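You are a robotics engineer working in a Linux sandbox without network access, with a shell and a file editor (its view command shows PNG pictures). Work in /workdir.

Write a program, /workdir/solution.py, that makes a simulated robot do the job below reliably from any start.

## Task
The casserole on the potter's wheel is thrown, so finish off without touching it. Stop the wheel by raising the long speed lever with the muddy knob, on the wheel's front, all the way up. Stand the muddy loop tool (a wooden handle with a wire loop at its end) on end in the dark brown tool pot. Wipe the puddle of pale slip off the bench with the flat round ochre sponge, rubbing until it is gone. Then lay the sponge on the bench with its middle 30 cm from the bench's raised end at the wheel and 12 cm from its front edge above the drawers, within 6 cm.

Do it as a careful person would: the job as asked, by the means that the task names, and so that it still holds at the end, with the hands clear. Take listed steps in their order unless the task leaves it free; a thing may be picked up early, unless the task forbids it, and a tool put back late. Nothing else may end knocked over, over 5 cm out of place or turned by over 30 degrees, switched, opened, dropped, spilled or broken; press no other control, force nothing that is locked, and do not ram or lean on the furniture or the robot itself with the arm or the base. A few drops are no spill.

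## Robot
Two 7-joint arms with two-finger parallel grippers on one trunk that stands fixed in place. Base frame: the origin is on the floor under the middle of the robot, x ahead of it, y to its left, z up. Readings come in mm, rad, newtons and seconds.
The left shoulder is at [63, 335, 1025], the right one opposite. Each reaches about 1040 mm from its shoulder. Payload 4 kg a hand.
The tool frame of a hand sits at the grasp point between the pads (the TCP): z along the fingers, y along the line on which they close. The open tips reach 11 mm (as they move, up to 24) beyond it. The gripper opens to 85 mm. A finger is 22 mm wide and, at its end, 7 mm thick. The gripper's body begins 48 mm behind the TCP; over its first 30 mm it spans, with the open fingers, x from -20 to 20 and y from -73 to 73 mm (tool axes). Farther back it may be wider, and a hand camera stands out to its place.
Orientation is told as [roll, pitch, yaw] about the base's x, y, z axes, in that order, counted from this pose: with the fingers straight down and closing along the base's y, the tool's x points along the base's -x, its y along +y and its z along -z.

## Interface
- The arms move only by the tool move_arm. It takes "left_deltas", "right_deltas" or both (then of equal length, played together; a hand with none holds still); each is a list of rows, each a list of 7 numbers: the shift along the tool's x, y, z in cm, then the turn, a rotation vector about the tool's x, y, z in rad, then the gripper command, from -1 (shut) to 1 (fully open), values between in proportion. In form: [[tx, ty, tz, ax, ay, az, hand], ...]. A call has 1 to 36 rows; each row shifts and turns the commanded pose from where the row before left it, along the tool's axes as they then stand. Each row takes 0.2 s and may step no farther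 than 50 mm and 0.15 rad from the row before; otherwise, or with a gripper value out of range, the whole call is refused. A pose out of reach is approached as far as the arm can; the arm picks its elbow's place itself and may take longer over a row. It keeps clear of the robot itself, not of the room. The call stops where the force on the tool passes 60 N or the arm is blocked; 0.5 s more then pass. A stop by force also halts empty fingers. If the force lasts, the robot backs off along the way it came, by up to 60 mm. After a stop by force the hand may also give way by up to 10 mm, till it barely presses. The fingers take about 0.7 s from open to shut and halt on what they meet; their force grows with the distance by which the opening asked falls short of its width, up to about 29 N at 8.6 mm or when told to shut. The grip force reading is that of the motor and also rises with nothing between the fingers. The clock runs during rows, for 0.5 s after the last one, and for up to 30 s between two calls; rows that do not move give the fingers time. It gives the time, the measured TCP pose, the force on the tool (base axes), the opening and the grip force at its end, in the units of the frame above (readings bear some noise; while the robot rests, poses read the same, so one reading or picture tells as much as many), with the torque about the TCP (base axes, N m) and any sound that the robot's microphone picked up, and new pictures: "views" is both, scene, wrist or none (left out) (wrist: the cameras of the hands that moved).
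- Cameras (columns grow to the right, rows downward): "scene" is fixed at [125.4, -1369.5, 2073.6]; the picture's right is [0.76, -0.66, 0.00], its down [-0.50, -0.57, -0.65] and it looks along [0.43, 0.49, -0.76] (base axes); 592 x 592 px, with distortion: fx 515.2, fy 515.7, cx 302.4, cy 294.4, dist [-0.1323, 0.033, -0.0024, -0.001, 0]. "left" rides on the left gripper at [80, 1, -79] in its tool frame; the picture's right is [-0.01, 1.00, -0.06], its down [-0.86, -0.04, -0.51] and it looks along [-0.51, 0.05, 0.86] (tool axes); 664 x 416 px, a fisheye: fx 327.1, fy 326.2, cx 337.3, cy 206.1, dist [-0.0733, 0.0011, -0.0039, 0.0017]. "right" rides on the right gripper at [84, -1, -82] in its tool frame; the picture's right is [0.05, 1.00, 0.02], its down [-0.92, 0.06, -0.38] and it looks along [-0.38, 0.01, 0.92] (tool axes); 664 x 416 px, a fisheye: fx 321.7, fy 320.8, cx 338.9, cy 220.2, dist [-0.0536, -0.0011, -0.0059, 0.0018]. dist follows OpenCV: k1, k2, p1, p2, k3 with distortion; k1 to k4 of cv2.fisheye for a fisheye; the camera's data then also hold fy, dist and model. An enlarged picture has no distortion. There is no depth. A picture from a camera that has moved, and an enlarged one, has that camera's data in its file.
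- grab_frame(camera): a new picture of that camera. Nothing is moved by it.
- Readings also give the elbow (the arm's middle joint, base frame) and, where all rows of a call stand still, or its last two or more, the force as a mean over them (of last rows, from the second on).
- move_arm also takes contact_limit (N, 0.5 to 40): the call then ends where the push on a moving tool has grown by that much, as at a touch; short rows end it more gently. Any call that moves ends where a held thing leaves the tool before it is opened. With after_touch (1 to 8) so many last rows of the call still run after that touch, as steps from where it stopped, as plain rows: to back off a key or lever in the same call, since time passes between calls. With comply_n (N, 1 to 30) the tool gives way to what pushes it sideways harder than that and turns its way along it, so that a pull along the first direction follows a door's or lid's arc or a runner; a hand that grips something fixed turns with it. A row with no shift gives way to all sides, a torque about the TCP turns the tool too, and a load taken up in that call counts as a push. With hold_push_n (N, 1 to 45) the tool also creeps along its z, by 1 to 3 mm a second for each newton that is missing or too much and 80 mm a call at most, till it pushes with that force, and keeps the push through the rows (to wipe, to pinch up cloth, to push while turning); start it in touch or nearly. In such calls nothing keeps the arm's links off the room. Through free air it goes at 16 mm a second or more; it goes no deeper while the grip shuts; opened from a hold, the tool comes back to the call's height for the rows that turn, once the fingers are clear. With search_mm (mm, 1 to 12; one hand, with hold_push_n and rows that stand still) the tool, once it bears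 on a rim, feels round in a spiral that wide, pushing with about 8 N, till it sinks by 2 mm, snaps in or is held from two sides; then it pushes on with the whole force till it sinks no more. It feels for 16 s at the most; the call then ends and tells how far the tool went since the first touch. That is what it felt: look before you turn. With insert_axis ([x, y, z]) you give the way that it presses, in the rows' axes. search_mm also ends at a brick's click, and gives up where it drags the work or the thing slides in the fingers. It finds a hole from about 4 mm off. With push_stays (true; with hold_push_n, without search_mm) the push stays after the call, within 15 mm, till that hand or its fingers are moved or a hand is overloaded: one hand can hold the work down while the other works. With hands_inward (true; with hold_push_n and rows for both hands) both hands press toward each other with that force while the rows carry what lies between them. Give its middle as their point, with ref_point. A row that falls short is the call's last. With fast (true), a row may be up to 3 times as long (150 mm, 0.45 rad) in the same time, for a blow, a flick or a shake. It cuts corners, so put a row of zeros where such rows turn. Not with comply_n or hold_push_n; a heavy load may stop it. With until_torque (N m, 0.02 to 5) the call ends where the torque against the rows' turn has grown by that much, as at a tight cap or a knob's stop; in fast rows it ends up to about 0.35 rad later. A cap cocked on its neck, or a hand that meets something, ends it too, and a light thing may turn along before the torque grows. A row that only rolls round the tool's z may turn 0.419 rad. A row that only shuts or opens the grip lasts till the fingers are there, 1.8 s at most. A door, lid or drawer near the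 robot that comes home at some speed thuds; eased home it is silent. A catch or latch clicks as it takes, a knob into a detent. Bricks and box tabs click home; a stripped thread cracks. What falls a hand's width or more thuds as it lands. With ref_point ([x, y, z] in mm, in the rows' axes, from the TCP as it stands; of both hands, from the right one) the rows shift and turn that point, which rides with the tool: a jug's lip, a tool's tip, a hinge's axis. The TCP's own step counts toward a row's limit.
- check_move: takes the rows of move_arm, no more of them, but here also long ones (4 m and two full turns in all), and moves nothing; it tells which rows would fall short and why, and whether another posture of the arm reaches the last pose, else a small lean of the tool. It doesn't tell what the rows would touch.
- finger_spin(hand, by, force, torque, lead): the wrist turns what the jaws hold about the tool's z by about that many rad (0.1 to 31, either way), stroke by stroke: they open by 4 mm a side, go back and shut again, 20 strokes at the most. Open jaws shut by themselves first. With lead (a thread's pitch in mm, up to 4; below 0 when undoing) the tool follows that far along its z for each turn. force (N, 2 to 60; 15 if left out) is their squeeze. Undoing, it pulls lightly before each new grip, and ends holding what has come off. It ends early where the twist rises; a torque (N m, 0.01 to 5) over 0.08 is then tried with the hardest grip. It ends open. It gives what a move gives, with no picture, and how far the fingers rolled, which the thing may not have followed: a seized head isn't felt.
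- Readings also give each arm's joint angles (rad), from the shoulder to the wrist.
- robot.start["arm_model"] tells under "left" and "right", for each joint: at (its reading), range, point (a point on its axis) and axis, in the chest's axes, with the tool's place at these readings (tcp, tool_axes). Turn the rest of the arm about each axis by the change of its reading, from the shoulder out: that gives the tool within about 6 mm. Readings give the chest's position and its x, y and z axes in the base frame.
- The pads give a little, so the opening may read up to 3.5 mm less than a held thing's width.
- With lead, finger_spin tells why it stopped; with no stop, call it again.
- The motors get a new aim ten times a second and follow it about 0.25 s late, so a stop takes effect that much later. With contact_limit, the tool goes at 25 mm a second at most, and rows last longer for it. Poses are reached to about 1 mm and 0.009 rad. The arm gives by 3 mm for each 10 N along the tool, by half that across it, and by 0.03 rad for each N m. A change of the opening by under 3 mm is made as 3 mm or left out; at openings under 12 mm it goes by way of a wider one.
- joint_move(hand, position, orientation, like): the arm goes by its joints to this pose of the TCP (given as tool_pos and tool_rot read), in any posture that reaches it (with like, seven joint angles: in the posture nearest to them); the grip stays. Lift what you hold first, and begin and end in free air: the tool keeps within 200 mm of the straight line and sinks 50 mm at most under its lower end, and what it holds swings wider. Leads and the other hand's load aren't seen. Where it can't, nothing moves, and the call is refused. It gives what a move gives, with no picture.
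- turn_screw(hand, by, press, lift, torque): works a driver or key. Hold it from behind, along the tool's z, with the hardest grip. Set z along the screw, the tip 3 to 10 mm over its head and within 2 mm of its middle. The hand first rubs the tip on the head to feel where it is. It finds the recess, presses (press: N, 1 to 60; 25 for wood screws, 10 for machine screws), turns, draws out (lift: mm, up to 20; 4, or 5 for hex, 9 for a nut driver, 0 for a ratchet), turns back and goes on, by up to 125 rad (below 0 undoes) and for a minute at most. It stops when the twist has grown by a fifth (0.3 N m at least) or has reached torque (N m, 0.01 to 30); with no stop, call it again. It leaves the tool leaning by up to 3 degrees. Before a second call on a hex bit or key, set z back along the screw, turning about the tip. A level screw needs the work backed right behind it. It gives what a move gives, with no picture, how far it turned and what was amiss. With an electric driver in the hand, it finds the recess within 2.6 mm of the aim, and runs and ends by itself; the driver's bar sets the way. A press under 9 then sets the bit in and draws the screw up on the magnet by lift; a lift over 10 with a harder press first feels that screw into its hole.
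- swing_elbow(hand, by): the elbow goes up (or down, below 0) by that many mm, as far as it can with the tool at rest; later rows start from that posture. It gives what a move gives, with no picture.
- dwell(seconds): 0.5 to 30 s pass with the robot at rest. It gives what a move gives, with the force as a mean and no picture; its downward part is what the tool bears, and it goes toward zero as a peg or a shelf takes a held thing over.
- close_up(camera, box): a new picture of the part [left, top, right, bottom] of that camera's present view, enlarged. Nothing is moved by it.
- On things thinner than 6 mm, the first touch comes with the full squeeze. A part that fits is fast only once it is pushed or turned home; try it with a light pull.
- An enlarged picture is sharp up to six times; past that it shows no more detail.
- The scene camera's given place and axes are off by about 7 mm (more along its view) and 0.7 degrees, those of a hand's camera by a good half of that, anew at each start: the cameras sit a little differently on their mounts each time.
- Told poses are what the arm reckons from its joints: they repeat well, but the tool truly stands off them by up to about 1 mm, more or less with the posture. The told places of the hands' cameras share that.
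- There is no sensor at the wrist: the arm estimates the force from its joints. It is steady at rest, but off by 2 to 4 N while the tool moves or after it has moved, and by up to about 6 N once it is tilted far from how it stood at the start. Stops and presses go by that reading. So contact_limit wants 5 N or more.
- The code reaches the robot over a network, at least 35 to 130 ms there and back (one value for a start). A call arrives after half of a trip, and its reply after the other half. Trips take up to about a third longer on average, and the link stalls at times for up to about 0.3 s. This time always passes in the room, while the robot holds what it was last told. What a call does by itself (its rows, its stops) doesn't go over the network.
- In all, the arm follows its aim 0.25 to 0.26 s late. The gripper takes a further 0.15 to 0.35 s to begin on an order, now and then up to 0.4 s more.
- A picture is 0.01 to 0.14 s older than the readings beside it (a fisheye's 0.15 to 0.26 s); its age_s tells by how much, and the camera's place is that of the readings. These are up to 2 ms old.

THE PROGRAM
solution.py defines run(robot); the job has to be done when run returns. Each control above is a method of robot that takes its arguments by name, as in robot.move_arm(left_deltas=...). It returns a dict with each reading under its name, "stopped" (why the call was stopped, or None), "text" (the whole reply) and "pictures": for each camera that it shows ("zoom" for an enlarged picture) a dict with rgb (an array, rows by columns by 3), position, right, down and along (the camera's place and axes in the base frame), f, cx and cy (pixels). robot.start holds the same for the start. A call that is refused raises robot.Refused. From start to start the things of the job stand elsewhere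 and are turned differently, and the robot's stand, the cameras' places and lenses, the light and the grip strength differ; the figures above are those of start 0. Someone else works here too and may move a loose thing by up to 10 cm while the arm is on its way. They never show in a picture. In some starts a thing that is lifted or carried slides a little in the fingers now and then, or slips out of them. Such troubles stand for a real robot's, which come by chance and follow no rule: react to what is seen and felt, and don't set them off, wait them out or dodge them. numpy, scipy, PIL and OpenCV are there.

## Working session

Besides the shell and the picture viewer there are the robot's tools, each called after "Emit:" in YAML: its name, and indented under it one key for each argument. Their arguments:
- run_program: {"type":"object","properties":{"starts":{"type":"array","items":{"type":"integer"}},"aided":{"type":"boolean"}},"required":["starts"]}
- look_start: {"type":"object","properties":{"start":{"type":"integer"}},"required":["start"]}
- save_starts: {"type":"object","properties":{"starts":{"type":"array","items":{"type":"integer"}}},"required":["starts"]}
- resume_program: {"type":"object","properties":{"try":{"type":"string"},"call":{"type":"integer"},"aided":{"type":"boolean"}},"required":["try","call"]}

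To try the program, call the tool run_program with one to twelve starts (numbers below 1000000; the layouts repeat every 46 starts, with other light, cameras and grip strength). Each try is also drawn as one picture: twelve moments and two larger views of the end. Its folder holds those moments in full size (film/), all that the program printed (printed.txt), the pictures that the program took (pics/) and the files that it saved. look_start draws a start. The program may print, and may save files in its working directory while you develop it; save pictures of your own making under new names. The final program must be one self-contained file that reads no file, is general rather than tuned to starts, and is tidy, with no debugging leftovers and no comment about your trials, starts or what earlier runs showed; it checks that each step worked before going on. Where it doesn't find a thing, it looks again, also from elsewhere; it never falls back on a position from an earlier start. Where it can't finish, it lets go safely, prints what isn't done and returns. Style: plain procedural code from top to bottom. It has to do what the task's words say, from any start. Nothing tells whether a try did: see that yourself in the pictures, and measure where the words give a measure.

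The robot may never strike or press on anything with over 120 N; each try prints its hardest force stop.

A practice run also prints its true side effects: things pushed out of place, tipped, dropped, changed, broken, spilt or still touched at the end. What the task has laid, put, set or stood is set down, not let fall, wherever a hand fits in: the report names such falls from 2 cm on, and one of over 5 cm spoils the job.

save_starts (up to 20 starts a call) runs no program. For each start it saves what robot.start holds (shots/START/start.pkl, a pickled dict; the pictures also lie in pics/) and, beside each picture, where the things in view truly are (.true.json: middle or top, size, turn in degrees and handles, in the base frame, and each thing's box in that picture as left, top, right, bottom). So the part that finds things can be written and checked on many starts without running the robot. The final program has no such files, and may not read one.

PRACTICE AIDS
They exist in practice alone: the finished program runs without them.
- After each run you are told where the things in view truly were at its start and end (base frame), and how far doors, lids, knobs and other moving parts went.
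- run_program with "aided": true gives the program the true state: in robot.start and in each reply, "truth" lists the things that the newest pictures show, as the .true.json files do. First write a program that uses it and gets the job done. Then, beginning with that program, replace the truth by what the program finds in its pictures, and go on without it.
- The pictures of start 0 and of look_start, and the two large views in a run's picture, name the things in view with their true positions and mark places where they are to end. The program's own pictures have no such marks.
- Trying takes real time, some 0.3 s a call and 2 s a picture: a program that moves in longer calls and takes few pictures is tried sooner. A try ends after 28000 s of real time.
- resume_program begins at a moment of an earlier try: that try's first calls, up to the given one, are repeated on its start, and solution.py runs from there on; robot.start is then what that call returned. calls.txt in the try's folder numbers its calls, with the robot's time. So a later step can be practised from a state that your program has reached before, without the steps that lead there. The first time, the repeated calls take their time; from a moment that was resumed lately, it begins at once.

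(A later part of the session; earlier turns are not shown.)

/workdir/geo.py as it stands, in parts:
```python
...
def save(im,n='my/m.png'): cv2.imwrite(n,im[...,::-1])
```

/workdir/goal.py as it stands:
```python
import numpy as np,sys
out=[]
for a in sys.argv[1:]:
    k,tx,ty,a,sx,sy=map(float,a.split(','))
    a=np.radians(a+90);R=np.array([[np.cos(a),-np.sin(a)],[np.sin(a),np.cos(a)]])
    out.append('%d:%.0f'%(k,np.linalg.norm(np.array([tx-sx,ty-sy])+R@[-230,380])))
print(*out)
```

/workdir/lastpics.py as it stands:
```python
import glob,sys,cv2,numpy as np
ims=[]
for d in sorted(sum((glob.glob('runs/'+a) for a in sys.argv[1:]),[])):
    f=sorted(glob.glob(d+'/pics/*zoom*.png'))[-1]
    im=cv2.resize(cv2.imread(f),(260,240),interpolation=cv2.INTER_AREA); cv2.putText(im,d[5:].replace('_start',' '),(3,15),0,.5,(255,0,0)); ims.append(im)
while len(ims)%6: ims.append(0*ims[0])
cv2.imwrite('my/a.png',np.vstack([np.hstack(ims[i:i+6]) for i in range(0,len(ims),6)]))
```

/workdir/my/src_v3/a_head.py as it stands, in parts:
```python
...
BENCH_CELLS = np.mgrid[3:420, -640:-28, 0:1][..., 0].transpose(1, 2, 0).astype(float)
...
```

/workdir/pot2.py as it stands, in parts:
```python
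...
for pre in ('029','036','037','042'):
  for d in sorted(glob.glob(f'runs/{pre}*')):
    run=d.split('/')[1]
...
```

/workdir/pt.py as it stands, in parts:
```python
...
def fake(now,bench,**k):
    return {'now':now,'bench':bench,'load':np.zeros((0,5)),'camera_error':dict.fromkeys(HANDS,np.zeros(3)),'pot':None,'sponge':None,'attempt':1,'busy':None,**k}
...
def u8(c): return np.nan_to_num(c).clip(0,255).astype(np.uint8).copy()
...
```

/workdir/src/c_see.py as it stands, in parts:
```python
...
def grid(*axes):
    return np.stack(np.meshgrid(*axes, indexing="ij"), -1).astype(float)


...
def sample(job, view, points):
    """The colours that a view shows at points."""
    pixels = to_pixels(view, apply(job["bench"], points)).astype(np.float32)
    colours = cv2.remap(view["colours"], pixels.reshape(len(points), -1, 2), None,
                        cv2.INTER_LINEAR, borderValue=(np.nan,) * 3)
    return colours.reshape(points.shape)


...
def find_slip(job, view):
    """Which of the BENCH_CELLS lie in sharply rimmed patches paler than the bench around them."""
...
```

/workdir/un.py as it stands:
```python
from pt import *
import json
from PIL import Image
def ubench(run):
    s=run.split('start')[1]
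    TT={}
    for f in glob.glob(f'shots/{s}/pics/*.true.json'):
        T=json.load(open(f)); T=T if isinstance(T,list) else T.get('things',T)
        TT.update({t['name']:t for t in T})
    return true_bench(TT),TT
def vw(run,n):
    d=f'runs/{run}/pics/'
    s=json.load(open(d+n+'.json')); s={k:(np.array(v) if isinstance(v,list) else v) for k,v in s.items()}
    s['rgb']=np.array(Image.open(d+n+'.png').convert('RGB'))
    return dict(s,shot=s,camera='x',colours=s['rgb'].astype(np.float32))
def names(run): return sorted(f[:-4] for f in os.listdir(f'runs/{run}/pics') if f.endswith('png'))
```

View /workdir/my/a.png

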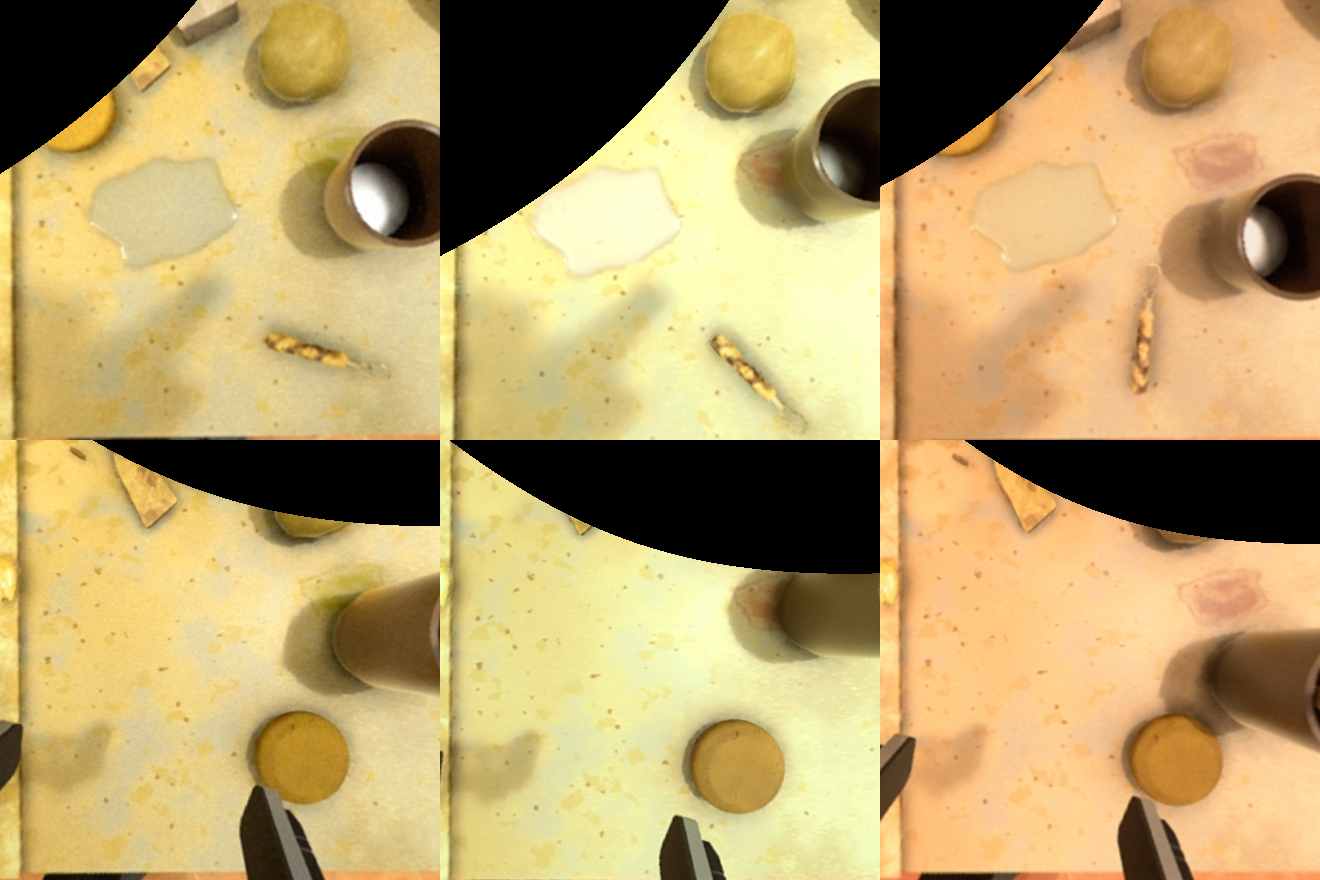

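Emit:
run_program:
  starts: [167016,82878,19038,86086,151325,127985,158029,12680,92838,8963,37460,156046]

```text
start 167016: the program ran to its end; ended at 266 s after 121 calls; force stops 0; side effects: none; picture: runs/046_start167016/film.png
truly, at the start (base frame, mm): wheel speed lever middle [491.0, 41.0, 549.0], turned to 20.0 degrees (shut 0.0, open 30.0); muddy loop tool middle [276.0, -427.0, 730.0], turned -149.0 degrees; brown tool pot middle [470.0, -486.0, 780.0], turned -138.0 degrees; muddy round sponge middle [560.0, -226.0, 734.0]; pottery bench top [579.0, -824.0, 722.0], turned -90.0 degrees; middle-sized clay ball middle [604.0, -454.0, 753.0]; wet clay dab middle [528.0, -155.0, 735.0]; wet clay casserole middle [705.0, 105.0, 770.0]; plaster block middle [691.0, -373.0, 739.0], turned -42.0 degrees; pointed wooden rib middle [620.0, -290.0, 725.0], turned -90.0 degrees; small clay ball middle [721.0, -480.0, 750.0]; small clay lump middle [676.0, -270.0, 736.0]; dry clay scrap middle [674.0, -245.0, 728.0], turned -117.0 degrees; square wooden rib middle [704.0, -180.0, 725.0], turned -90.0 degrees; dry clay crumb middle [558.0, 33.0, 650.0], turned -70.0 degrees; muddy throwing bat middle [705.0, 105.0, 690.0], turned -128.0 degrees
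truly, at the end (base frame, mm): wheel speed lever middle [491.0, 36.0, 563.0], turned to 0.0 degrees (shut 0.0, open 30.0); muddy loop tool middle [471.0, -505.0, 792.0], turned 98.0 degrees; brown tool pot middle [470.0, -486.0, 780.0], turned -138.0 degrees; muddy round sponge middle [355.0, -440.0, 734.0]; pottery bench top [579.0, -824.0, 722.0], turned -90.0 degrees
truly, parts that move: wheel speed lever turns from 0 (shut) to 30 (open) degrees: 20 at the start, -0 to 20 on the way, 0 at the end; banding wheel top turns from 0 (shut) to 360 (open) degrees: -0 at the start, -0 to -0 on the way, -0 at the end; wheel head turns from 0 (shut) to 360 (open) degrees: 35395.3 at the start, 35395.3 to 43427.8 on the way, 43427.8 at the end; wheel power switch turns from 0 (shut) to 24 (open) degrees: 24 at the start, 24 to 24 on the way, 24 at the end; calliper leg turns from 0 (shut) to 70 (open) degrees: 0 at the start, 0 to 0 on the way, 0 at the end; top bench drawer slides from 0 (shut) to 360 (open) mm: 0 at the start, 0 to 0 on the way, 0 at the end; middle bench drawer slides from 0 (shut) to 360 (open) mm: 0 at the start, 0 to 0 on the way, 0 at the end
Done.

start 82878: the program ran to its end; ended at 351 s after 186 calls; force stops 0; side effects: none; picture: runs/046_start82878/film.png
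truly, at the start (base frame, mm): wheel speed lever middle [784.0, 183.0, 534.0], turned to 20.0 degrees (shut 0.0, open 30.0); muddy loop tool middle [665.0, -263.0, 714.0], turned 86.0 degrees; brown tool pot middle [781.0, -324.0, 764.0], turned 138.0 degrees; muddy round sponge middle [875.0, -77.0, 718.0]; pottery bench top [944.0, -672.0, 706.0], turned -86.0 degrees
truly, at the end (base frame, mm): wheel speed lever middle [784.0, 177.0, 547.0], turned to 0.0 degrees (shut 0.0, open 30.0); muddy loop tool middle [799.0, -319.0, 776.0], turned -158.0 degrees; brown tool pot middle [781.0, -324.0, 764.0], turned 138.0 degrees; muddy round sponge middle [666.0, -309.0, 718.0]; pottery bench top [944.0, -672.0, 706.0], turned -86.0 degrees
truly, parts that move: wheel speed lever turns from 0 (shut) to 30 (open) degrees: 20 at the start, -0 to 20 on the way, 0 at the end; wheel head turns from 0 (shut) to 360 (open) degrees: 21536.4 at the start, 21536.4 to 29965.6 on the way, 29965.6 at the end; wheel power switch turns from 0 (shut) to 24 (open) degrees: 24 at the start, 24 to 24 on the way, 24 at the end; wheel reverse switch turns from 0 (shut) to 24 (open) degrees: -0 at the start, -0 to -0 on the way, -0 at the end; calliper leg turns from 0 (shut) to 70 (open) degrees: 0 at the start, 0 to 0 on the way, 0 at the end; top bench drawer slides from 0 (shut) to 360 (open) mm: 0 at the start, 0 to 0 on the way, 0 at the end; banding wheel top turns from 0 (shut) to 360 (open) degrees: -0 at the start, -0 to -0 on the way, -0 at the end; middle bench drawer slides from 0 (shut) to 360 (open) mm: 0 at the start, 0 to 0 on the way, 0 at the end
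The attempt failed: stopped in row 4 (right hand): the held thing left the tool; the commanded pose is now the measured one
The attempt failed: stopped in row 11 (right hand): the held thing left the tool; the commanded pose is now the measured one
Done.

start 19038: the program ran to its end; ended at 272 s after 126 calls; force stops 0; side effects: none; picture: runs/046_start19038/film.png
truly, at the start (base frame, mm): wheel speed lever middle [753.0, 122.0, 545.0], turned to 20.0 degrees (shut 0.0, open 30.0); muddy loop tool middle [591.0, -395.0, 725.0], turned -131.0 degrees; brown tool pot middle [732.0, -417.0, 775.0], turned -22.0 degrees; muddy round sponge middle [841.0, -139.0, 729.0]; pottery bench top [902.0, -735.0, 717.0], turned -86.0 degrees
truly, at the end (base frame, mm): wheel speed lever middle [753.0, 116.0, 558.0], turned to 0.0 degrees (shut 0.0, open 30.0); muddy loop tool middle [753.0, -412.0, 788.0], turned -164.0 degrees; brown tool pot middle [732.0, -417.0, 775.0], turned -22.0 degrees; muddy round sponge middle [627.0, -372.0, 729.0]; pottery bench top [902.0, -735.0, 717.0], turned -86.0 degrees
truly, parts that move: wheel speed lever turns from 0 (shut) to 30 (open) degrees: 20 at the start, -0 to 20 on the way, 0 at the end; wheel head turns from 0 (shut) to 360 (open) degrees: 25378.2 at the start, 25378.2 to 33827.2 on the way, 33827.2 at the end; wheel power switch turns from 0 (shut) to 24 (open) degrees: 24 at the start, 24 to 24 on the way, 24 at the end; wheel reverse switch turns from 0 (shut) to 24 (open) degrees: -0 at the start, -0 to -0 on the way, -0 at the end; calliper leg turns from 0 (shut) to 70 (open) degrees: 0 at the start, 0 to 0 on the way, 0 at the end; top bench drawer slides from 0 (shut) to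 360 (open) mm: 0 at the start, 0 to 0 on the way, 0 at the end; banding wheel top turns from 0 (shut) to 360 (open) degrees: -0 at the start, -0 to -0 on the way, -0 at the end; middle bench drawer slides from 0 (shut) to 360 (open) mm: 0 at the start, 0 to 0 on the way, 0 at the end
Done.

start 86086: the program ran to its end; ended at 266 s after 123 calls; force stops 0; side effects: none; picture: runs/046_start86086/film.png
truly, at the start (base frame, mm): wheel speed lever middle [537.0, 110.0, 550.0], turned to 20.0 degrees (shut 0.0, open 30.0); muddy loop tool middle [790.0, -339.0, 730.0], turned 63.0 degrees; brown tool pot middle [948.0, -361.0, 780.0], turned -74.0 degrees; muddy round sponge middle [775.0, -30.0, 734.0]; pottery bench top [1211.0, -440.0, 723.0], turned -45.0 degrees; wet clay casserole middle [643.0, 306.0, 771.0]
truly, at the end (base frame, mm): wheel speed lever middle [541.0, 106.0, 564.0], turned to 0.0 degrees (shut 0.0, open 30.0); muddy loop tool middle [963.0, -353.0, 792.0], turned -156.0 degrees; brown tool pot middle [948.0, -361.0, 780.0], turned -74.0 degrees; muddy round sponge middle [779.0, -330.0, 734.0]; pottery bench top [1211.0, -440.0, 723.0], turned -45.0 degrees
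truly, parts that move: wheel speed lever turns from 0 (shut) to 30 (open) degrees: 20 at the start, -0 to 20 on the way, 0 at the end; wheel head turns from 0 (shut) to 360 (open) degrees: 33381.7 at the start, 33381.7 to 41695.5 on the way, 41695.5 at the end; wheel power switch turns from 0 (shut) to 24 (open) degrees: 24 at the start, 24 to 24 on the way, 24 at the end; wheel reverse switch turns from 0 (shut) to 24 (open) degrees: -0 at the start, -0 to -0 on the way, -0 at the end; calliper leg turns from 0 (shut) to 70 (open) degrees: 0 at the start, 0 to 0 on the way, 0 at the end; top bench drawer slides from 0 (shut) to 360 (open) mm: 0 at the start, 0 to 0 on the way, 0 at the end; middle bench drawer slides from 0 (shut) to 360 (open) mm: 0 at the start, 0 to 0 on the way, 0 at the end; banding wheel top turns from 0 (shut) to 360 (open) degrees: -0 at the start, -0 to -0 on the way, -0 at the end
Done.

start 151325: the program ran to its end; ended at 270 s after 122 calls; force stops 0; side effects: none; picture: runs/046_start151325/film.png
truly, at the start (base frame, mm): wheel speed lever middle [519.0, 264.0, 552.0], turned to 20.0 degrees (shut 0.0, open 30.0); muddy loop tool middle [680.0, -207.0, 732.0], turned 70.0 degrees; brown tool pot middle [859.0, -230.0, 782.0], turned -155.0 degrees; muddy round sponge middle [748.0, 110.0, 736.0]; pottery bench top [1158.0, -326.0, 725.0], turned -49.0 degrees; wet clay casserole middle [637.0, 453.0, 772.0]; wet clay dab middle [677.0, 141.0, 737.0]
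truly, at the end (base frame, mm): wheel speed lever middle [523.0, 260.0, 566.0], turned to 0.0 degrees (shut 0.0, open 30.0); muddy loop tool middle [875.0, -212.0, 796.0], turned -105.0 degrees; brown tool pot middle [859.0, -230.0, 782.0], turned -155.0 degrees; muddy round sponge middle [733.0, -192.0, 736.0]; pottery bench top [1158.0, -326.0, 725.0], turned -49.0 degrees
truly, parts that move: wheel speed lever turns from 0 (shut) to 30 (open) degrees: 20 at the start, -0 to 20 on the way, 0 at the end; wheel head turns from 0 (shut) to 360 (open) degrees: 30125.9 at the start, 30125.9 to 38655.1 on the way, 38655.1 at the end; wheel power switch turns from 0 (shut) to 24 (open) degrees: 24 at the start, 24 to 24 on the way, 24 at the end; wheel reverse switch turns from 0 (shut) to 24 (open) degrees: -0 at the start, -0 to -0 on the way, -0 at the end; calliper leg turns from 0 (shut) to 70 (open) degrees: 0 at the start, 0 to 0 on the way, 0 at the end; top bench drawer slides from 0 (shut) to 360 (open) mm: 0 at the start, 0 to 0 on the way, 0 at the end; middle bench drawer slides from 0 (shut) to 360 (open) mm: 0 at the start, 0 to 0 on the way, 0 at the end; banding wheel top turns from 0 (shut) to 360 (open) degrees: -0 at the start, -0 to -0 on the way, -0 at the end
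Done.

start 127985: the program ran to its end; ended at 257 s after 122 calls; force stops 0; side effects: none; picture: runs/046_start127985/film.png
truly, at the start (base frame, mm): wheel speed lever middle [788.0, 32.0, 549.0], turned to 20.0 degrees (shut 0.0, open 30.0); muddy loop tool middle [608.0, -458.0, 729.0], turned -43.0 degrees; brown tool pot middle [772.0, -569.0, 779.0], turned -159.0 degrees; muddy round sponge middle [859.0, -234.0, 733.0]; pottery bench top [881.0, -833.0, 722.0], turned -90.0 degrees
truly, at the end (base frame, mm): wheel speed lever middle [788.0, 27.0, 563.0], turned to 0.0 degrees (shut 0.0, open 30.0); muddy loop tool middle [784.0, -554.0, 791.0], turned -128.0 degrees; brown tool pot middle [772.0, -569.0, 779.0], turned -159.0 degrees; muddy round sponge middle [651.0, -452.0, 733.0]; pottery bench top [881.0, -833.0, 722.0], turned -90.0 degrees
truly, parts that move: wheel speed lever turns from 0 (shut) to 30 (open) degrees: 20 at the start, -0 to 20 on the way, 0 at the end; wheel head turns from 0 (shut) to 360 (open) degrees: 25816.7 at the start, 25816.7 to 34015.4 on the way, 34015.4 at the end; wheel power switch turns from 0 (shut) to 24 (open) degrees: 24 at the start, 24 to 24 on the way, 24 at the end; wheel reverse switch turns from 0 (shut) to 24 (open) degrees: -0 at the start, -0 to -0 on the way, -0 at the end; calliper leg turns from 0 (shut) to 70 (open) degrees: 0 at the start, 0 to 0 on the way, 0 at the end; top bench drawer slides from 0 (shut) to 360 (open) mm: 0 at the start, 0 to 0 on the way, 0 at the end; banding wheel top turns from 0 (shut) to 360 (open) degrees: -0 at the start, -0 to -0 on the way, -0 at the end; middle bench drawer slides from 0 (shut) to 360 (open) mm: 0 at the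 start, 0 to 0 on the way, 0 at the end
Done.

start 158029: the program ran to its end; ended at 265 s after 117 calls; force stops 0; side effects: none; picture: runs/046_start158029/film.png
truly, at the start (base frame, mm): wheel speed lever middle [763.0, 262.0, 539.0], turned to 20.0 degrees (shut 0.0, open 30.0); muddy loop tool middle [608.0, -212.0, 719.0], turned 17.0 degrees; brown tool pot middle [682.0, -333.0, 769.0], turned -89.0 degrees; muddy round sponge middle [827.0, -7.0, 723.0]; pottery bench top [835.0, -605.0, 712.0], turned -91.0 degrees
truly, at the end (base frame, mm): wheel speed lever middle [762.0, 256.0, 553.0], turned to 0.0 degrees (shut 0.0, open 30.0); muddy loop tool middle [701.0, -322.0, 783.0], turned -148.0 degrees; brown tool pot middle [682.0, -333.0, 769.0], turned -89.0 degrees; muddy round sponge middle [609.0, -214.0, 723.0]; pottery bench top [835.0, -605.0, 712.0], turned -91.0 degrees
truly, parts that move: wheel speed lever turns from 0 (shut) to 30 (open) degrees: 20 at the start, -0 to 20 on the way, 0 at the end; wheel head turns from 0 (shut) to 360 (open) degrees: 22242.8 at the start, 22242.8 to 30365.6 on the way, 30365.6 at the end; wheel power switch turns from 0 (shut) to 24 (open) degrees: 24 at the start, 24 to 24 on the way, 24 at the end; wheel reverse switch turns from 0 (shut) to 24 (open) degrees: -0 at the start, -0 to -0 on the way, -0 at the end; calliper leg turns from 0 (shut) to 70 (open) degrees: 0 at the start, 0 to 0 on the way, 0 at the end; top bench drawer slides from 0 (shut) to 360 (open) mm: 0 at the start, 0 to 0 on the way, 0 at the end; middle bench drawer slides from 0 (shut) to 360 (open) mm: 0 at the start, 0 to 0 on the way, 0 at the end; banding wheel top turns from 0 (shut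) to 360 (open) degrees: -0 at the start, -0 to -0 on the way, -0 at the end
Done.

start 12680: the program ran to its end; ended at 241 s after 117 calls; force stops 0; side effects: none; picture: runs/046_start12680/film.png
truly, at the start (base frame, mm): wheel speed lever middle [555.0, 242.0, 552.0], turned to 20.0 degrees (shut 0.0, open 30.0); muddy loop tool middle [386.0, -231.0, 732.0], turned 121.0 degrees; brown tool pot middle [534.0, -261.0, 782.0], turned 78.0 degrees; muddy round sponge middle [611.0, -28.0, 736.0]; pottery bench top [601.0, -627.0, 725.0], turned -93.0 degrees; middle-sized clay ball middle [643.0, -258.0, 756.0]; pointed wooden rib middle [668.0, -95.0, 728.0], turned -93.0 degrees; plaster block middle [723.0, -152.0, 742.0], turned -93.0 degrees; small clay ball middle [759.0, -290.0, 753.0]; wet clay dab middle [582.0, 43.0, 738.0]; small clay lump middle [724.0, -78.0, 738.0]; calliper leg middle [540.0, -510.0, 733.0], turned to 0.0 degrees (shut 0.0, open 70.0); banding wheel top middle [749.0, -485.0, 797.0], turned to -0.0 degrees (shut 0.0, open 360.0)
truly, at the end (base frame, mm): wheel speed lever middle [554.0, 236.0, 566.0], turned to 0.0 degrees (shut 0.0, open 30.0); muddy loop tool middle [546.0, -273.0, 794.0], turned 130.0 degrees; brown tool pot middle [534.0, -261.0, 782.0], turned 78.0 degrees; muddy round sponge middle [394.0, -226.0, 736.0]; pottery bench top [601.0, -627.0, 725.0], turned -93.0 degrees
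truly, parts that move: wheel speed lever turns from 0 (shut) to 30 (open) degrees: 20 at the start, -0 to 20 on the way, 0 at the end; calliper leg turns from 0 (shut) to 70 (open) degrees: 0 at the start, 0 to 0 on the way, 0 at the end; banding wheel top turns from 0 (shut) to 360 (open) degrees: -0 at the start, -0 to -0 on the way, -0 at the end; wheel head turns from 0 (shut) to 360 (open) degrees: 22732.4 at the start, 22732.4 to 30739.8 on the way, 30739.8 at the end; wheel power switch turns from 0 (shut) to 24 (open) degrees: 24 at the start, 24 to 24 on the way, 24 at the end; wheel reverse switch turns from 0 (shut) to 24 (open) degrees: -0 at the start, -0 to -0 on the way, -0 at the end; top bench drawer slides from 0 (shut) to 360 (open) mm: 0 at the start, 0 to 0 on the way, 0 at the end; middle bench drawer slides from 0 (shut) to 360 (open) mm: 0 at the start, 0 to 0 on the way, 0 at the end
Done.

start 92838: the program ran to its end; ended at 258 s after 122 calls; force stops 0; side effects: none; picture: runs/046_start92838/film.png
truly, at the start (base frame, mm): wheel speed lever middle [872.0, 247.0, 535.0], turned to 20.0 degrees (shut 0.0, open 30.0); muddy loop tool middle [616.0, -346.0, 715.0], turned -145.0 degrees; brown tool pot middle [788.0, -349.0, 765.0], turned -100.0 degrees; muddy round sponge middle [927.0, -23.0, 719.0]; pottery bench top [914.0, -622.0, 707.0], turned -93.0 degrees
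truly, at the end (base frame, mm): wheel speed lever middle [871.0, 242.0, 548.0], turned to 0.0 degrees (shut 0.0, open 30.0); muddy loop tool middle [806.0, -341.0, 778.0], turned -154.0 degrees; brown tool pot middle [788.0, -349.0, 765.0], turned -100.0 degrees; muddy round sponge middle [700.0, -224.0, 719.0]; pottery bench top [914.0, -622.0, 707.0], turned -93.0 degrees
truly, parts that move: wheel speed lever turns from 0 (shut) to 30 (open) degrees: 20 at the start, -0 to 20 on the way, 0 at the end; wheel head turns from 0 (shut) to 360 (open) degrees: 23564.8 at the start, 23564.8 to 31985.3 on the way, 31985.3 at the end; wheel power switch turns from 0 (shut) to 24 (open) degrees: 24 at the start, 24 to 24 on the way, 24 at the end; wheel reverse switch turns from 0 (shut) to 24 (open) degrees: -0 at the start, -0 to -0 on the way, -0 at the end; calliper leg turns from 0 (shut) to 70 (open) degrees: 0 at the start, 0 to 0 on the way, 0 at the end; top bench drawer slides from 0 (shut) to 360 (open) mm: 0 at the start, 0 to 0 on the way, 0 at the end; middle bench drawer slides from 0 (shut) to 360 (open) mm: 0 at the start, 0 to 0 on the way, 0 at the end; banding wheel top turns from 0 (shut) to 360 (open) degrees: -0 at the start, -0 to -0 on the way, -0 at the end
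Done.

start 8963: the program ran to its end; ended at 250 s after 118 calls; force stops 0; side effects: none; picture: runs/046_start8963/film.png
truly, at the start (base frame, mm): wheel speed lever middle [875.0, 194.0, 537.0], turned to 20.0 degrees (shut 0.0, open 30.0); muddy loop tool middle [668.0, -265.0, 718.0], turned -163.0 degrees; brown tool pot middle [813.0, -400.0, 768.0], turned -101.0 degrees; muddy round sponge middle [932.0, -76.0, 722.0]; pottery bench top [925.0, -675.0, 710.0], turned -93.0 degrees
truly, at the end (base frame, mm): wheel speed lever middle [874.0, 188.0, 551.0], turned to 0.0 degrees (shut 0.0, open 30.0); muddy loop tool middle [829.0, -395.0, 779.0], turned -160.0 degrees; brown tool pot middle [813.0, -400.0, 768.0], turned -101.0 degrees; muddy round sponge middle [713.0, -283.0, 722.0]; pottery bench top [925.0, -675.0, 710.0], turned -93.0 degrees
truly, parts that move: wheel speed lever turns from 0 (shut) to 30 (open) degrees: 20 at the start, -0 to 20 on the way, 0 at the end; wheel head turns from 0 (shut) to 360 (open) degrees: 24427 at the start, 24427 to 32877.2 on the way, 32877.2 at the end; wheel power switch turns from 0 (shut) to 24 (open) degrees: 24 at the start, 24 to 24 on the way, 24 at the end; wheel reverse switch turns from 0 (shut) to 24 (open) degrees: -0 at the start, -0 to -0 on the way, -0 at the end; calliper leg turns from 0 (shut) to 70 (open) degrees: 0 at the start, 0 to 0 on the way, 0 at the end; top bench drawer slides from 0 (shut) to 360 (open) mm: 0 at the start, 0 to 0 on the way, 0 at the end; middle bench drawer slides from 0 (shut) to 360 (open) mm: 0 at the start, 0 to 0 on the way, 0 at the end; banding wheel top turns from 0 (shut) to 360 (open) degrees: -0 at the start, -0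 to -0 on the way, -0 at the end
Done.

start 37460: the program ran to its end; ended at 240 s after 114 calls; force stops 0; side effects: none; picture: runs/046_start37460/film.png
truly, at the start (base frame, mm): wheel speed lever middle [787.0, -356.0, 536.0], turned to 20.0 degrees (shut 0.0, open 30.0); muddy loop tool middle [347.0, -550.0, 716.0], turned 140.0 degrees; brown tool pot middle [383.0, -712.0, 766.0], turned 26.0 degrees; muddy round sponge middle [649.0, -595.0, 720.0]; pottery bench top [243.0, -1035.0, 709.0], turned -135.0 degrees; middle-sized clay ball middle [520.0, -788.0, 740.0]; pointed wooden rib middle [647.0, -683.0, 712.0], turned -135.0 degrees; plaster block middle [629.0, -755.0, 726.0], turned -128.0 degrees; wet clay dab middle [675.0, -522.0, 721.0]; small clay lump middle [700.0, -708.0, 722.0]
truly, at the end (base frame, mm): wheel speed lever middle [783.0, -360.0, 550.0], turned to 0.0 degrees (shut 0.0, open 30.0); muddy loop tool middle [396.0, -698.0, 779.0], turned -127.0 degrees; brown tool pot middle [383.0, -712.0, 766.0], turned 26.0 degrees; muddy round sponge middle [347.0, -604.0, 720.0]; pottery bench top [243.0, -1035.0, 709.0], turned -135.0 degrees
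truly, parts that move: wheel speed lever turns from 0 (shut) to 30 (open) degrees: 20 at the start, -0 to 20 on the way, 0 at the end; wheel head turns from 0 (shut) to 360 (open) degrees: 32527.7 at the start, 32527.7 to 40534 on the way, 40534 at the end; wheel power switch turns from 0 (shut) to 24 (open) degrees: 24 at the start, 24 to 24 on the way, 24 at the end; wheel reverse switch turns from 0 (shut) to 24 (open) degrees: -0 at the start, -0 to -0 on the way, -0 at the end; calliper leg turns from 0 (shut) to 70 (open) degrees: 0 at the start, 0 to 0 on the way, 0 at the end; top bench drawer slides from 0 (shut) to 360 (open) mm: 0 at the start, 0 to 0 on the way, 0 at the end; banding wheel top turns from 0 (shut) to 360 (open) degrees: -0 at the start, -0 to -0 on the way, -0 at the end; middle bench drawer slides from 0 (shut) to 360 (open) mm: 0 at the start, 0 to 0 on the way, 0 at the end
Done.

start 156046: the program ran to its end; ended at 248 s after 117 calls; force stops 0; side effects: none; picture: runs/046_start156046/film.png
truly, at the start (base frame, mm): wheel speed lever middle [723.0, 119.0, 539.0], turned to 20.0 degrees (shut 0.0, open 30.0); muddy loop tool middle [560.0, -301.0, 719.0], turned 78.0 degrees; brown tool pot middle [621.0, -480.0, 769.0], turned 72.0 degrees; muddy round sponge middle [774.0, -152.0, 723.0]; pottery bench top [754.0, -750.0, 711.0], turned -94.0 degrees
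truly, at the end (base frame, mm): wheel speed lever middle [722.0, 114.0, 552.0], turned to 0.0 degrees (shut 0.0, open 30.0); muddy loop tool middle [627.0, -499.0, 782.0], turned 112.0 degrees; brown tool pot middle [621.0, -480.0, 769.0], turned 72.0 degrees; muddy round sponge middle [548.0, -353.0, 723.0]; pottery bench top [754.0, -750.0, 711.0], turned -94.0 degrees
truly, parts that move: wheel speed lever turns from 0 (shut) to 30 (open) degrees: 20 at the start, -0 to 20 on the way, 0 at the end; wheel head turns from 0 (shut) to 360 (open) degrees: 26448.5 at the start, 26448.5 to 34792.7 on the way, 34792.7 at the end; wheel power switch turns from 0 (shut) to 24 (open) degrees: 24 at the start, 24 to 24 on the way, 24 at the end; wheel reverse switch turns from 0 (shut) to 24 (open) degrees: -0 at the start, -0 to -0 on the way, -0 at the end; calliper leg turns from 0 (shut) to 70 (open) degrees: 0 at the start, 0 to 0 on the way, 0 at the end; top bench drawer slides from 0 (shut) to 360 (open) mm: 0 at the start, 0 to 0 on the way, 0 at the end; banding wheel top turns from 0 (shut) to 360 (open) degrees: -0 at the start, -0 to -0 on the way, -0 at the end; middle bench drawer slides from 0 (shut) to 360 (open) mm: 0 at the start, 0 to 0 on the way, 0 at the end
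Done.
```

```bash
cd /workdir && python goal.py 167016,579,-824,-90,355,-440 82878,944,-672,-86,666,-309 19038,902,-735,-86,627,-372 86086,1211,-440,-45,779,-330 151325,1158,-326,-49,733,-192 127985,881,-833,-90,651,-452 158029,835,-605,-91,609,-214 12680,601,-627,-93,394,-226 92838,914,-622,-93,700,-224 8963,925,-675,-93,713,-283 37460,243,-1035,-135,347,-604 156046,754,-750,-94,548,-353; python lastpics.py '046*'; python - <<'E'
import numpy as np,glob
used={int(r.split('start')[1]) for r in glob.glob('/workdir/runs/*start*')}|{int(r.split('/')[-1]) for r in glob.glob('/workdir/shots/*')}
r=np.random.default_rng(4711); L=[int(x) for x in r.integers(200000,999999,30) if x not in used]
print([16053,109338]+L[:10]); print(L[10:22]); print(16053 in used,109338 in used)
E
```

```text
167016:7 82878:22 19038:19 86086:4 151325:3 127985:1 158029:8 12680:10 92838:8 8963:2 37460:2 156046:4
[16053, 109338, 542116, 368225, 306495, 352285, 253599, 347046, 206694, 714137, 795764, 672926]
[953569, 872027, 243660, 767058, 938944, 601121, 830136, 227057, 543028, 952339, 375021, 853888]
False False
```

View /workdir/my/a.png

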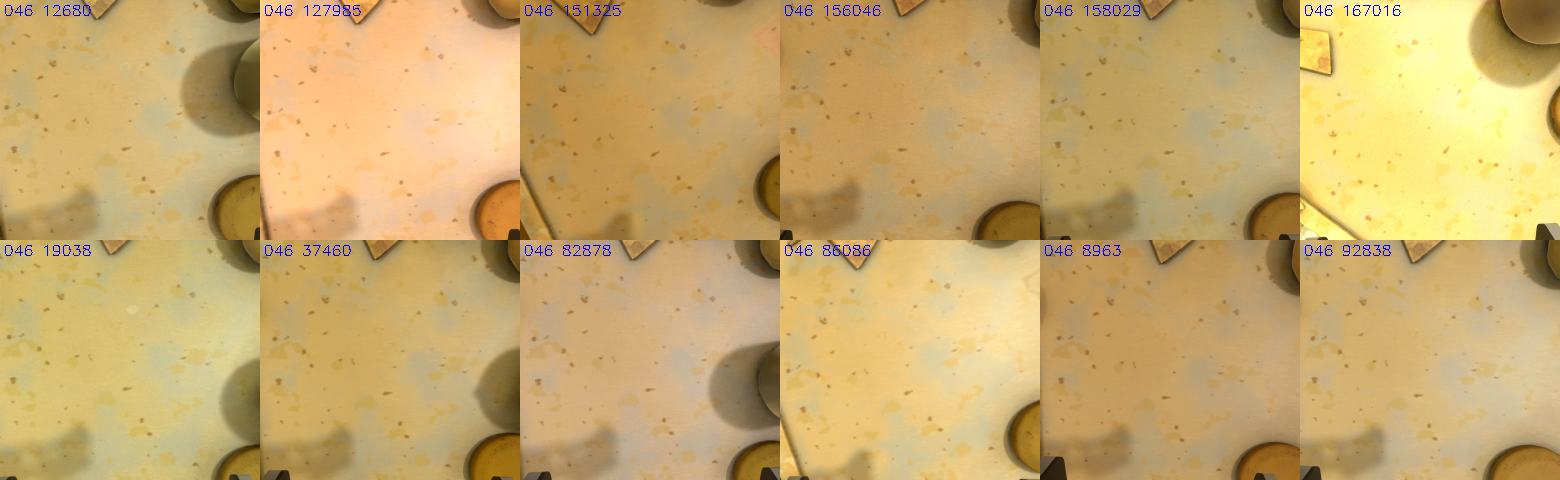

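```bash
cd /workdir && python - <<'E'
from un import *
ims=[]
for run in ('046_start12680','046_start19038'):
    ns=[n for n in names(run) if 'zoom' in n]; print(ns, open(f'runs/{run}/calls.txt').read().count('\n'))
    ims.append(np.hstack([cv2.resize(vw(run,n)['rgb'],(520,500)) for n in ns[-3:]]))
Image.fromarray(np.vstack(ims)).save('my/a.png')
E
```

```text
['034_zoom', '052_zoom', '061_zoom', '062_zoom', '065_zoom', '083_zoom', '127_zoom', '141_zoom'] 117
['034_zoom', '054_zoom', '062_zoom', '064_zoom', '066_zoom', '084_zoom', '127_zoom', '138_zoom', '152_zoom'] 126
```

View /workdir/my/a.png

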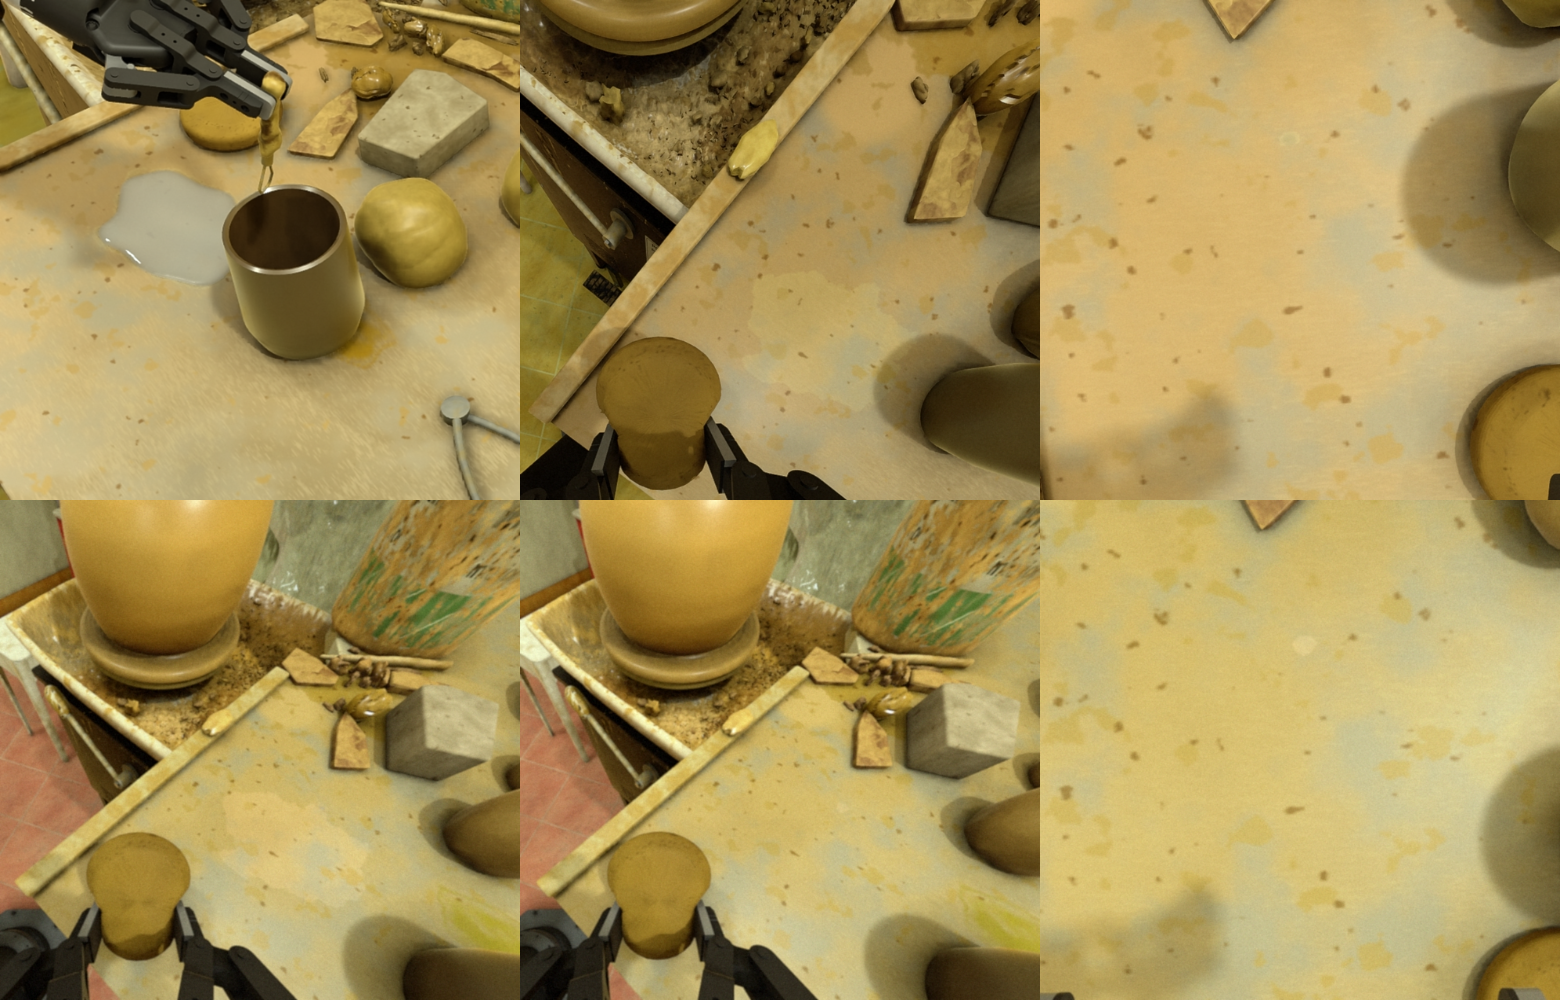

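Emit:
save_starts:
  starts: [19038,86086,151325,127985,158029,12680,92838,8963,37460,156046]

```text
shots/19038: start.pkl, pics/000_scene.true.json, pics/000_right.true.json, pics/000_left.true.json
shots/86086: start.pkl, pics/000_scene.true.json, pics/000_right.true.json, pics/000_left.true.json
shots/151325: start.pkl, pics/000_scene.true.json, pics/000_right.true.json, pics/000_left.true.json
shots/127985: start.pkl, pics/000_scene.true.json, pics/000_right.true.json, pics/000_left.true.json
shots/158029: start.pkl, pics/000_scene.true.json, pics/000_right.true.json, pics/000_left.true.json
shots/12680: start.pkl, pics/000_scene.true.json, pics/000_right.true.json, pics/000_left.true.json
shots/92838: start.pkl, pics/000_scene.true.json, pics/000_right.true.json, pics/000_left.true.json
shots/8963: start.pkl, pics/000_scene.true.json, pics/000_right.true.json, pics/000_left.true.json
shots/37460: start.pkl, pics/000_scene.true.json, pics/000_right.true.json, pics/000_left.true.json
shots/156046: start.pkl, pics/000_scene.true.json, pics/000_right.true.json, pics/000_left.true.json
```

```bash
cd /workdir && cat > spot.py <<'E'
from un import *
import sys
ims=[]
G=grid(np.arange(330,110,-.7),np.arange(-40,-260,-.7),[0])[:,:,0]
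for run in sys.argv[1:]:
    B,TT=ubench(run); job=fake(None,B)
    ns=[n for n in names(run) if 'zoom' in n and int(n[:3])>110]
    first=[n for n in names(run) if 'zoom' not in n and 'scene' not in n and int(n[:3])>28][0]
    row=[]
    for n in ([first]+ns+[ns[-1]]*3)[:5]:
        v=vw(run,n); c=sample(job,v,G); m=np.nanmedian(c,(0,1))
        im=u8((c-m)*(1.5 if n==first else 3)+140)
        s=find_slip(job,v); print(run,n,s.sum(),BENCH_CELLS[s].min(0) if s.any() else '',BENCH_CELLS[s].max(0) if s.any() else '')
        row.append(im)
    ims.append(np.hstack(row))
Image.fromarray(np.vstack(ims)).save('my/a.png')
E
python spot.py 046_start12680 046_start19038 046_start86086
```

```text
046_start12680 033_right 11443 [ 167. -237.    0.] [279. -89.   0.]
046_start12680 127_zoom 515 [341. -63.   0.] [369. -29.   0.]
046_start12680 141_zoom 106 [ 314. -104.    0.] [324. -90.   0.]
046_start12680 141_zoom 106 [ 314. -104.    0.] [324. -90.   0.]
046_start12680 141_zoom 106 [ 314. -104.    0.] [324. -90.   0.]
046_start19038 033_right 11213 [ 166. -640.    0.] [341. -94.   0.]
046_start19038 127_zoom 1718 [ 248. -166.    0.] [357. -29.   0.]
046_start19038 138_zoom 1835 [ 246. -106.    0.] [365. -29.   0.]
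046_start19038 152_zoom 36 [306. -97.   0.] [311. -91.   0.]
046_start19038 152_zoom 36 [306. -97.   0.] [311. -91.   0.]
046_start86086 034_right 41 [ 221. -237.    0.] [ 228. -232.    0.]
046_start86086 133_zoom 881 [ 210. -103.    0.] [366. -29.   0.]
046_start86086 148_zoom 158 [312. -97.   0.] [381. -76.   0.]
046_start86086 148_zoom 158 [312. -97.   0.] [381. -76.   0.]
046_start86086 148_zoom 158 [312. -97.   0.] [381. -76.   0.]
```

View /workdir/my/a.png

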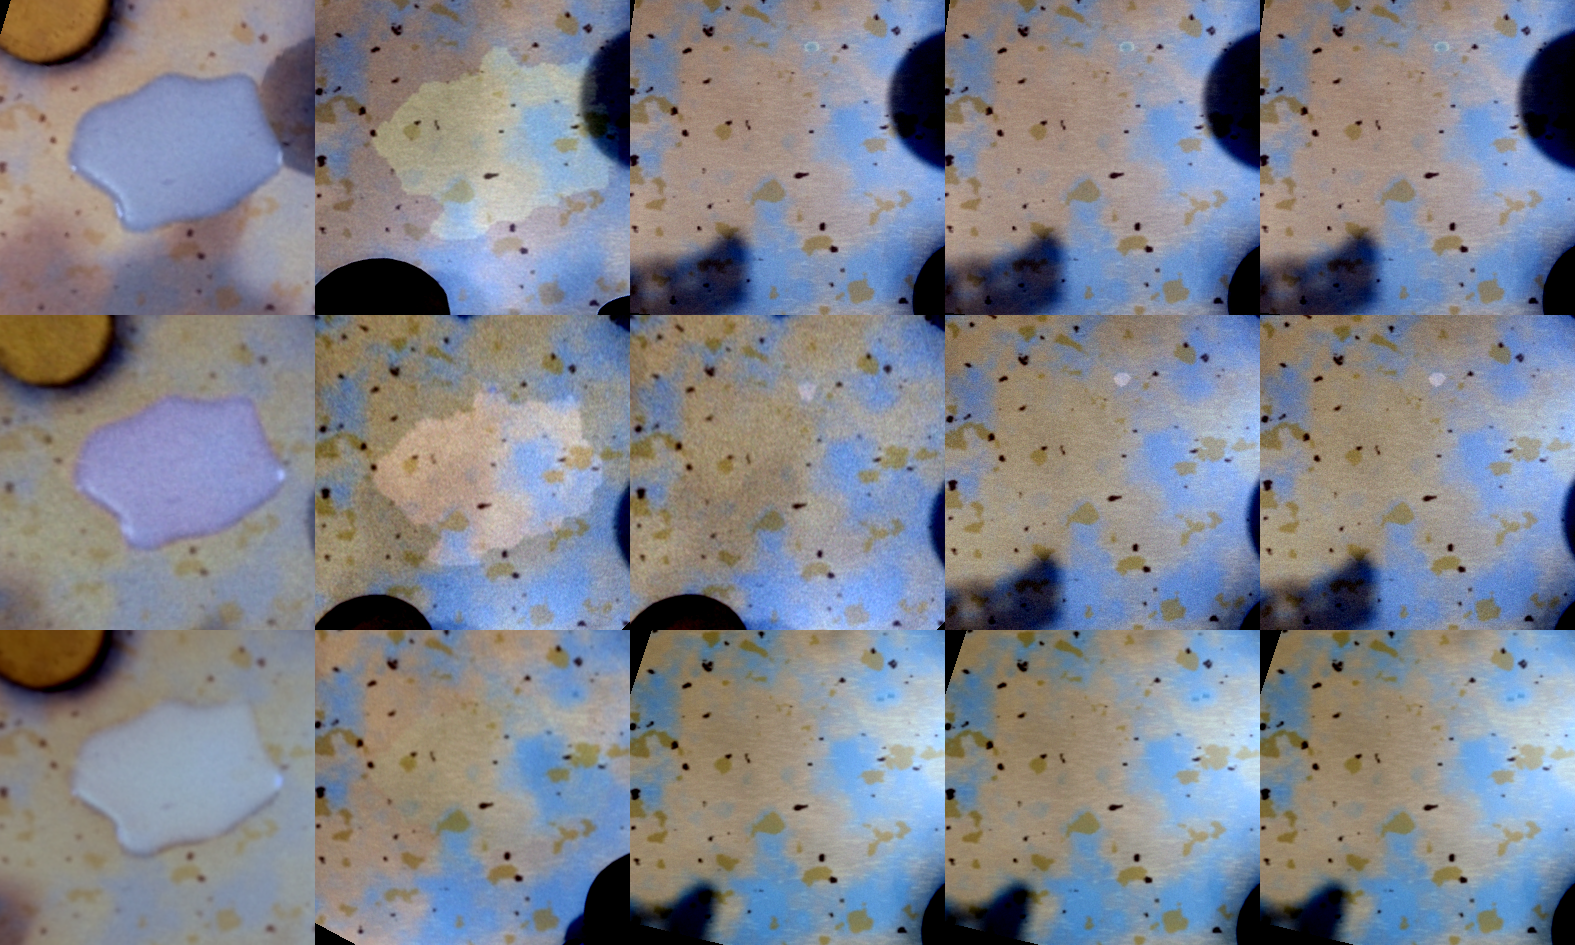

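```bash
cd /workdir && grep -n "close_up" runs/046_start19038/calls.txt | tail -3; grep -n "close_up" runs/046_start12680/calls.txt | tail -2; cat > spot2.py <<'E'
from un import *
import sys
ims=[]
G=grid(np.arange(325,125,-1.25),np.arange(-60,-260,-1.25),[0])[:,:,0]
for pre in sys.argv[1:]:
  for d in sorted(glob.glob(f'runs/{pre}*')):
    run=d.split('/')[1]
    try: B,TT=ubench(run)
    except Exception: continue
    job=fake(None,B)
    ns=[n for n in names(run) if 'zoom' in n]
    c=sample(job,vw(run,ns[-1]),G); c=np.nan_to_num(c)
    im=u8((c-cv2.GaussianBlur(c,(0,0),12))*3.5+128); cv2.putText(im,run.replace('_start',' '),(2,156),0,.35,(0,0,0)); ims.append(im)
while len(ims)%10: ims.append(0*ims[0])
Image.fromarray(np.vstack([np.hstack(ims[i:i+10]) for i in range(0,len(ims),10)])).save('my/a.png')
E
python spot2.py 029 036 037 042 046
```

```text
102:102 221.4 s close_up
111:111 240.7 s close_up
124:124 262.9 s close_up
102:102 209.3 s close_up
115:115 232.2 s close_up
```

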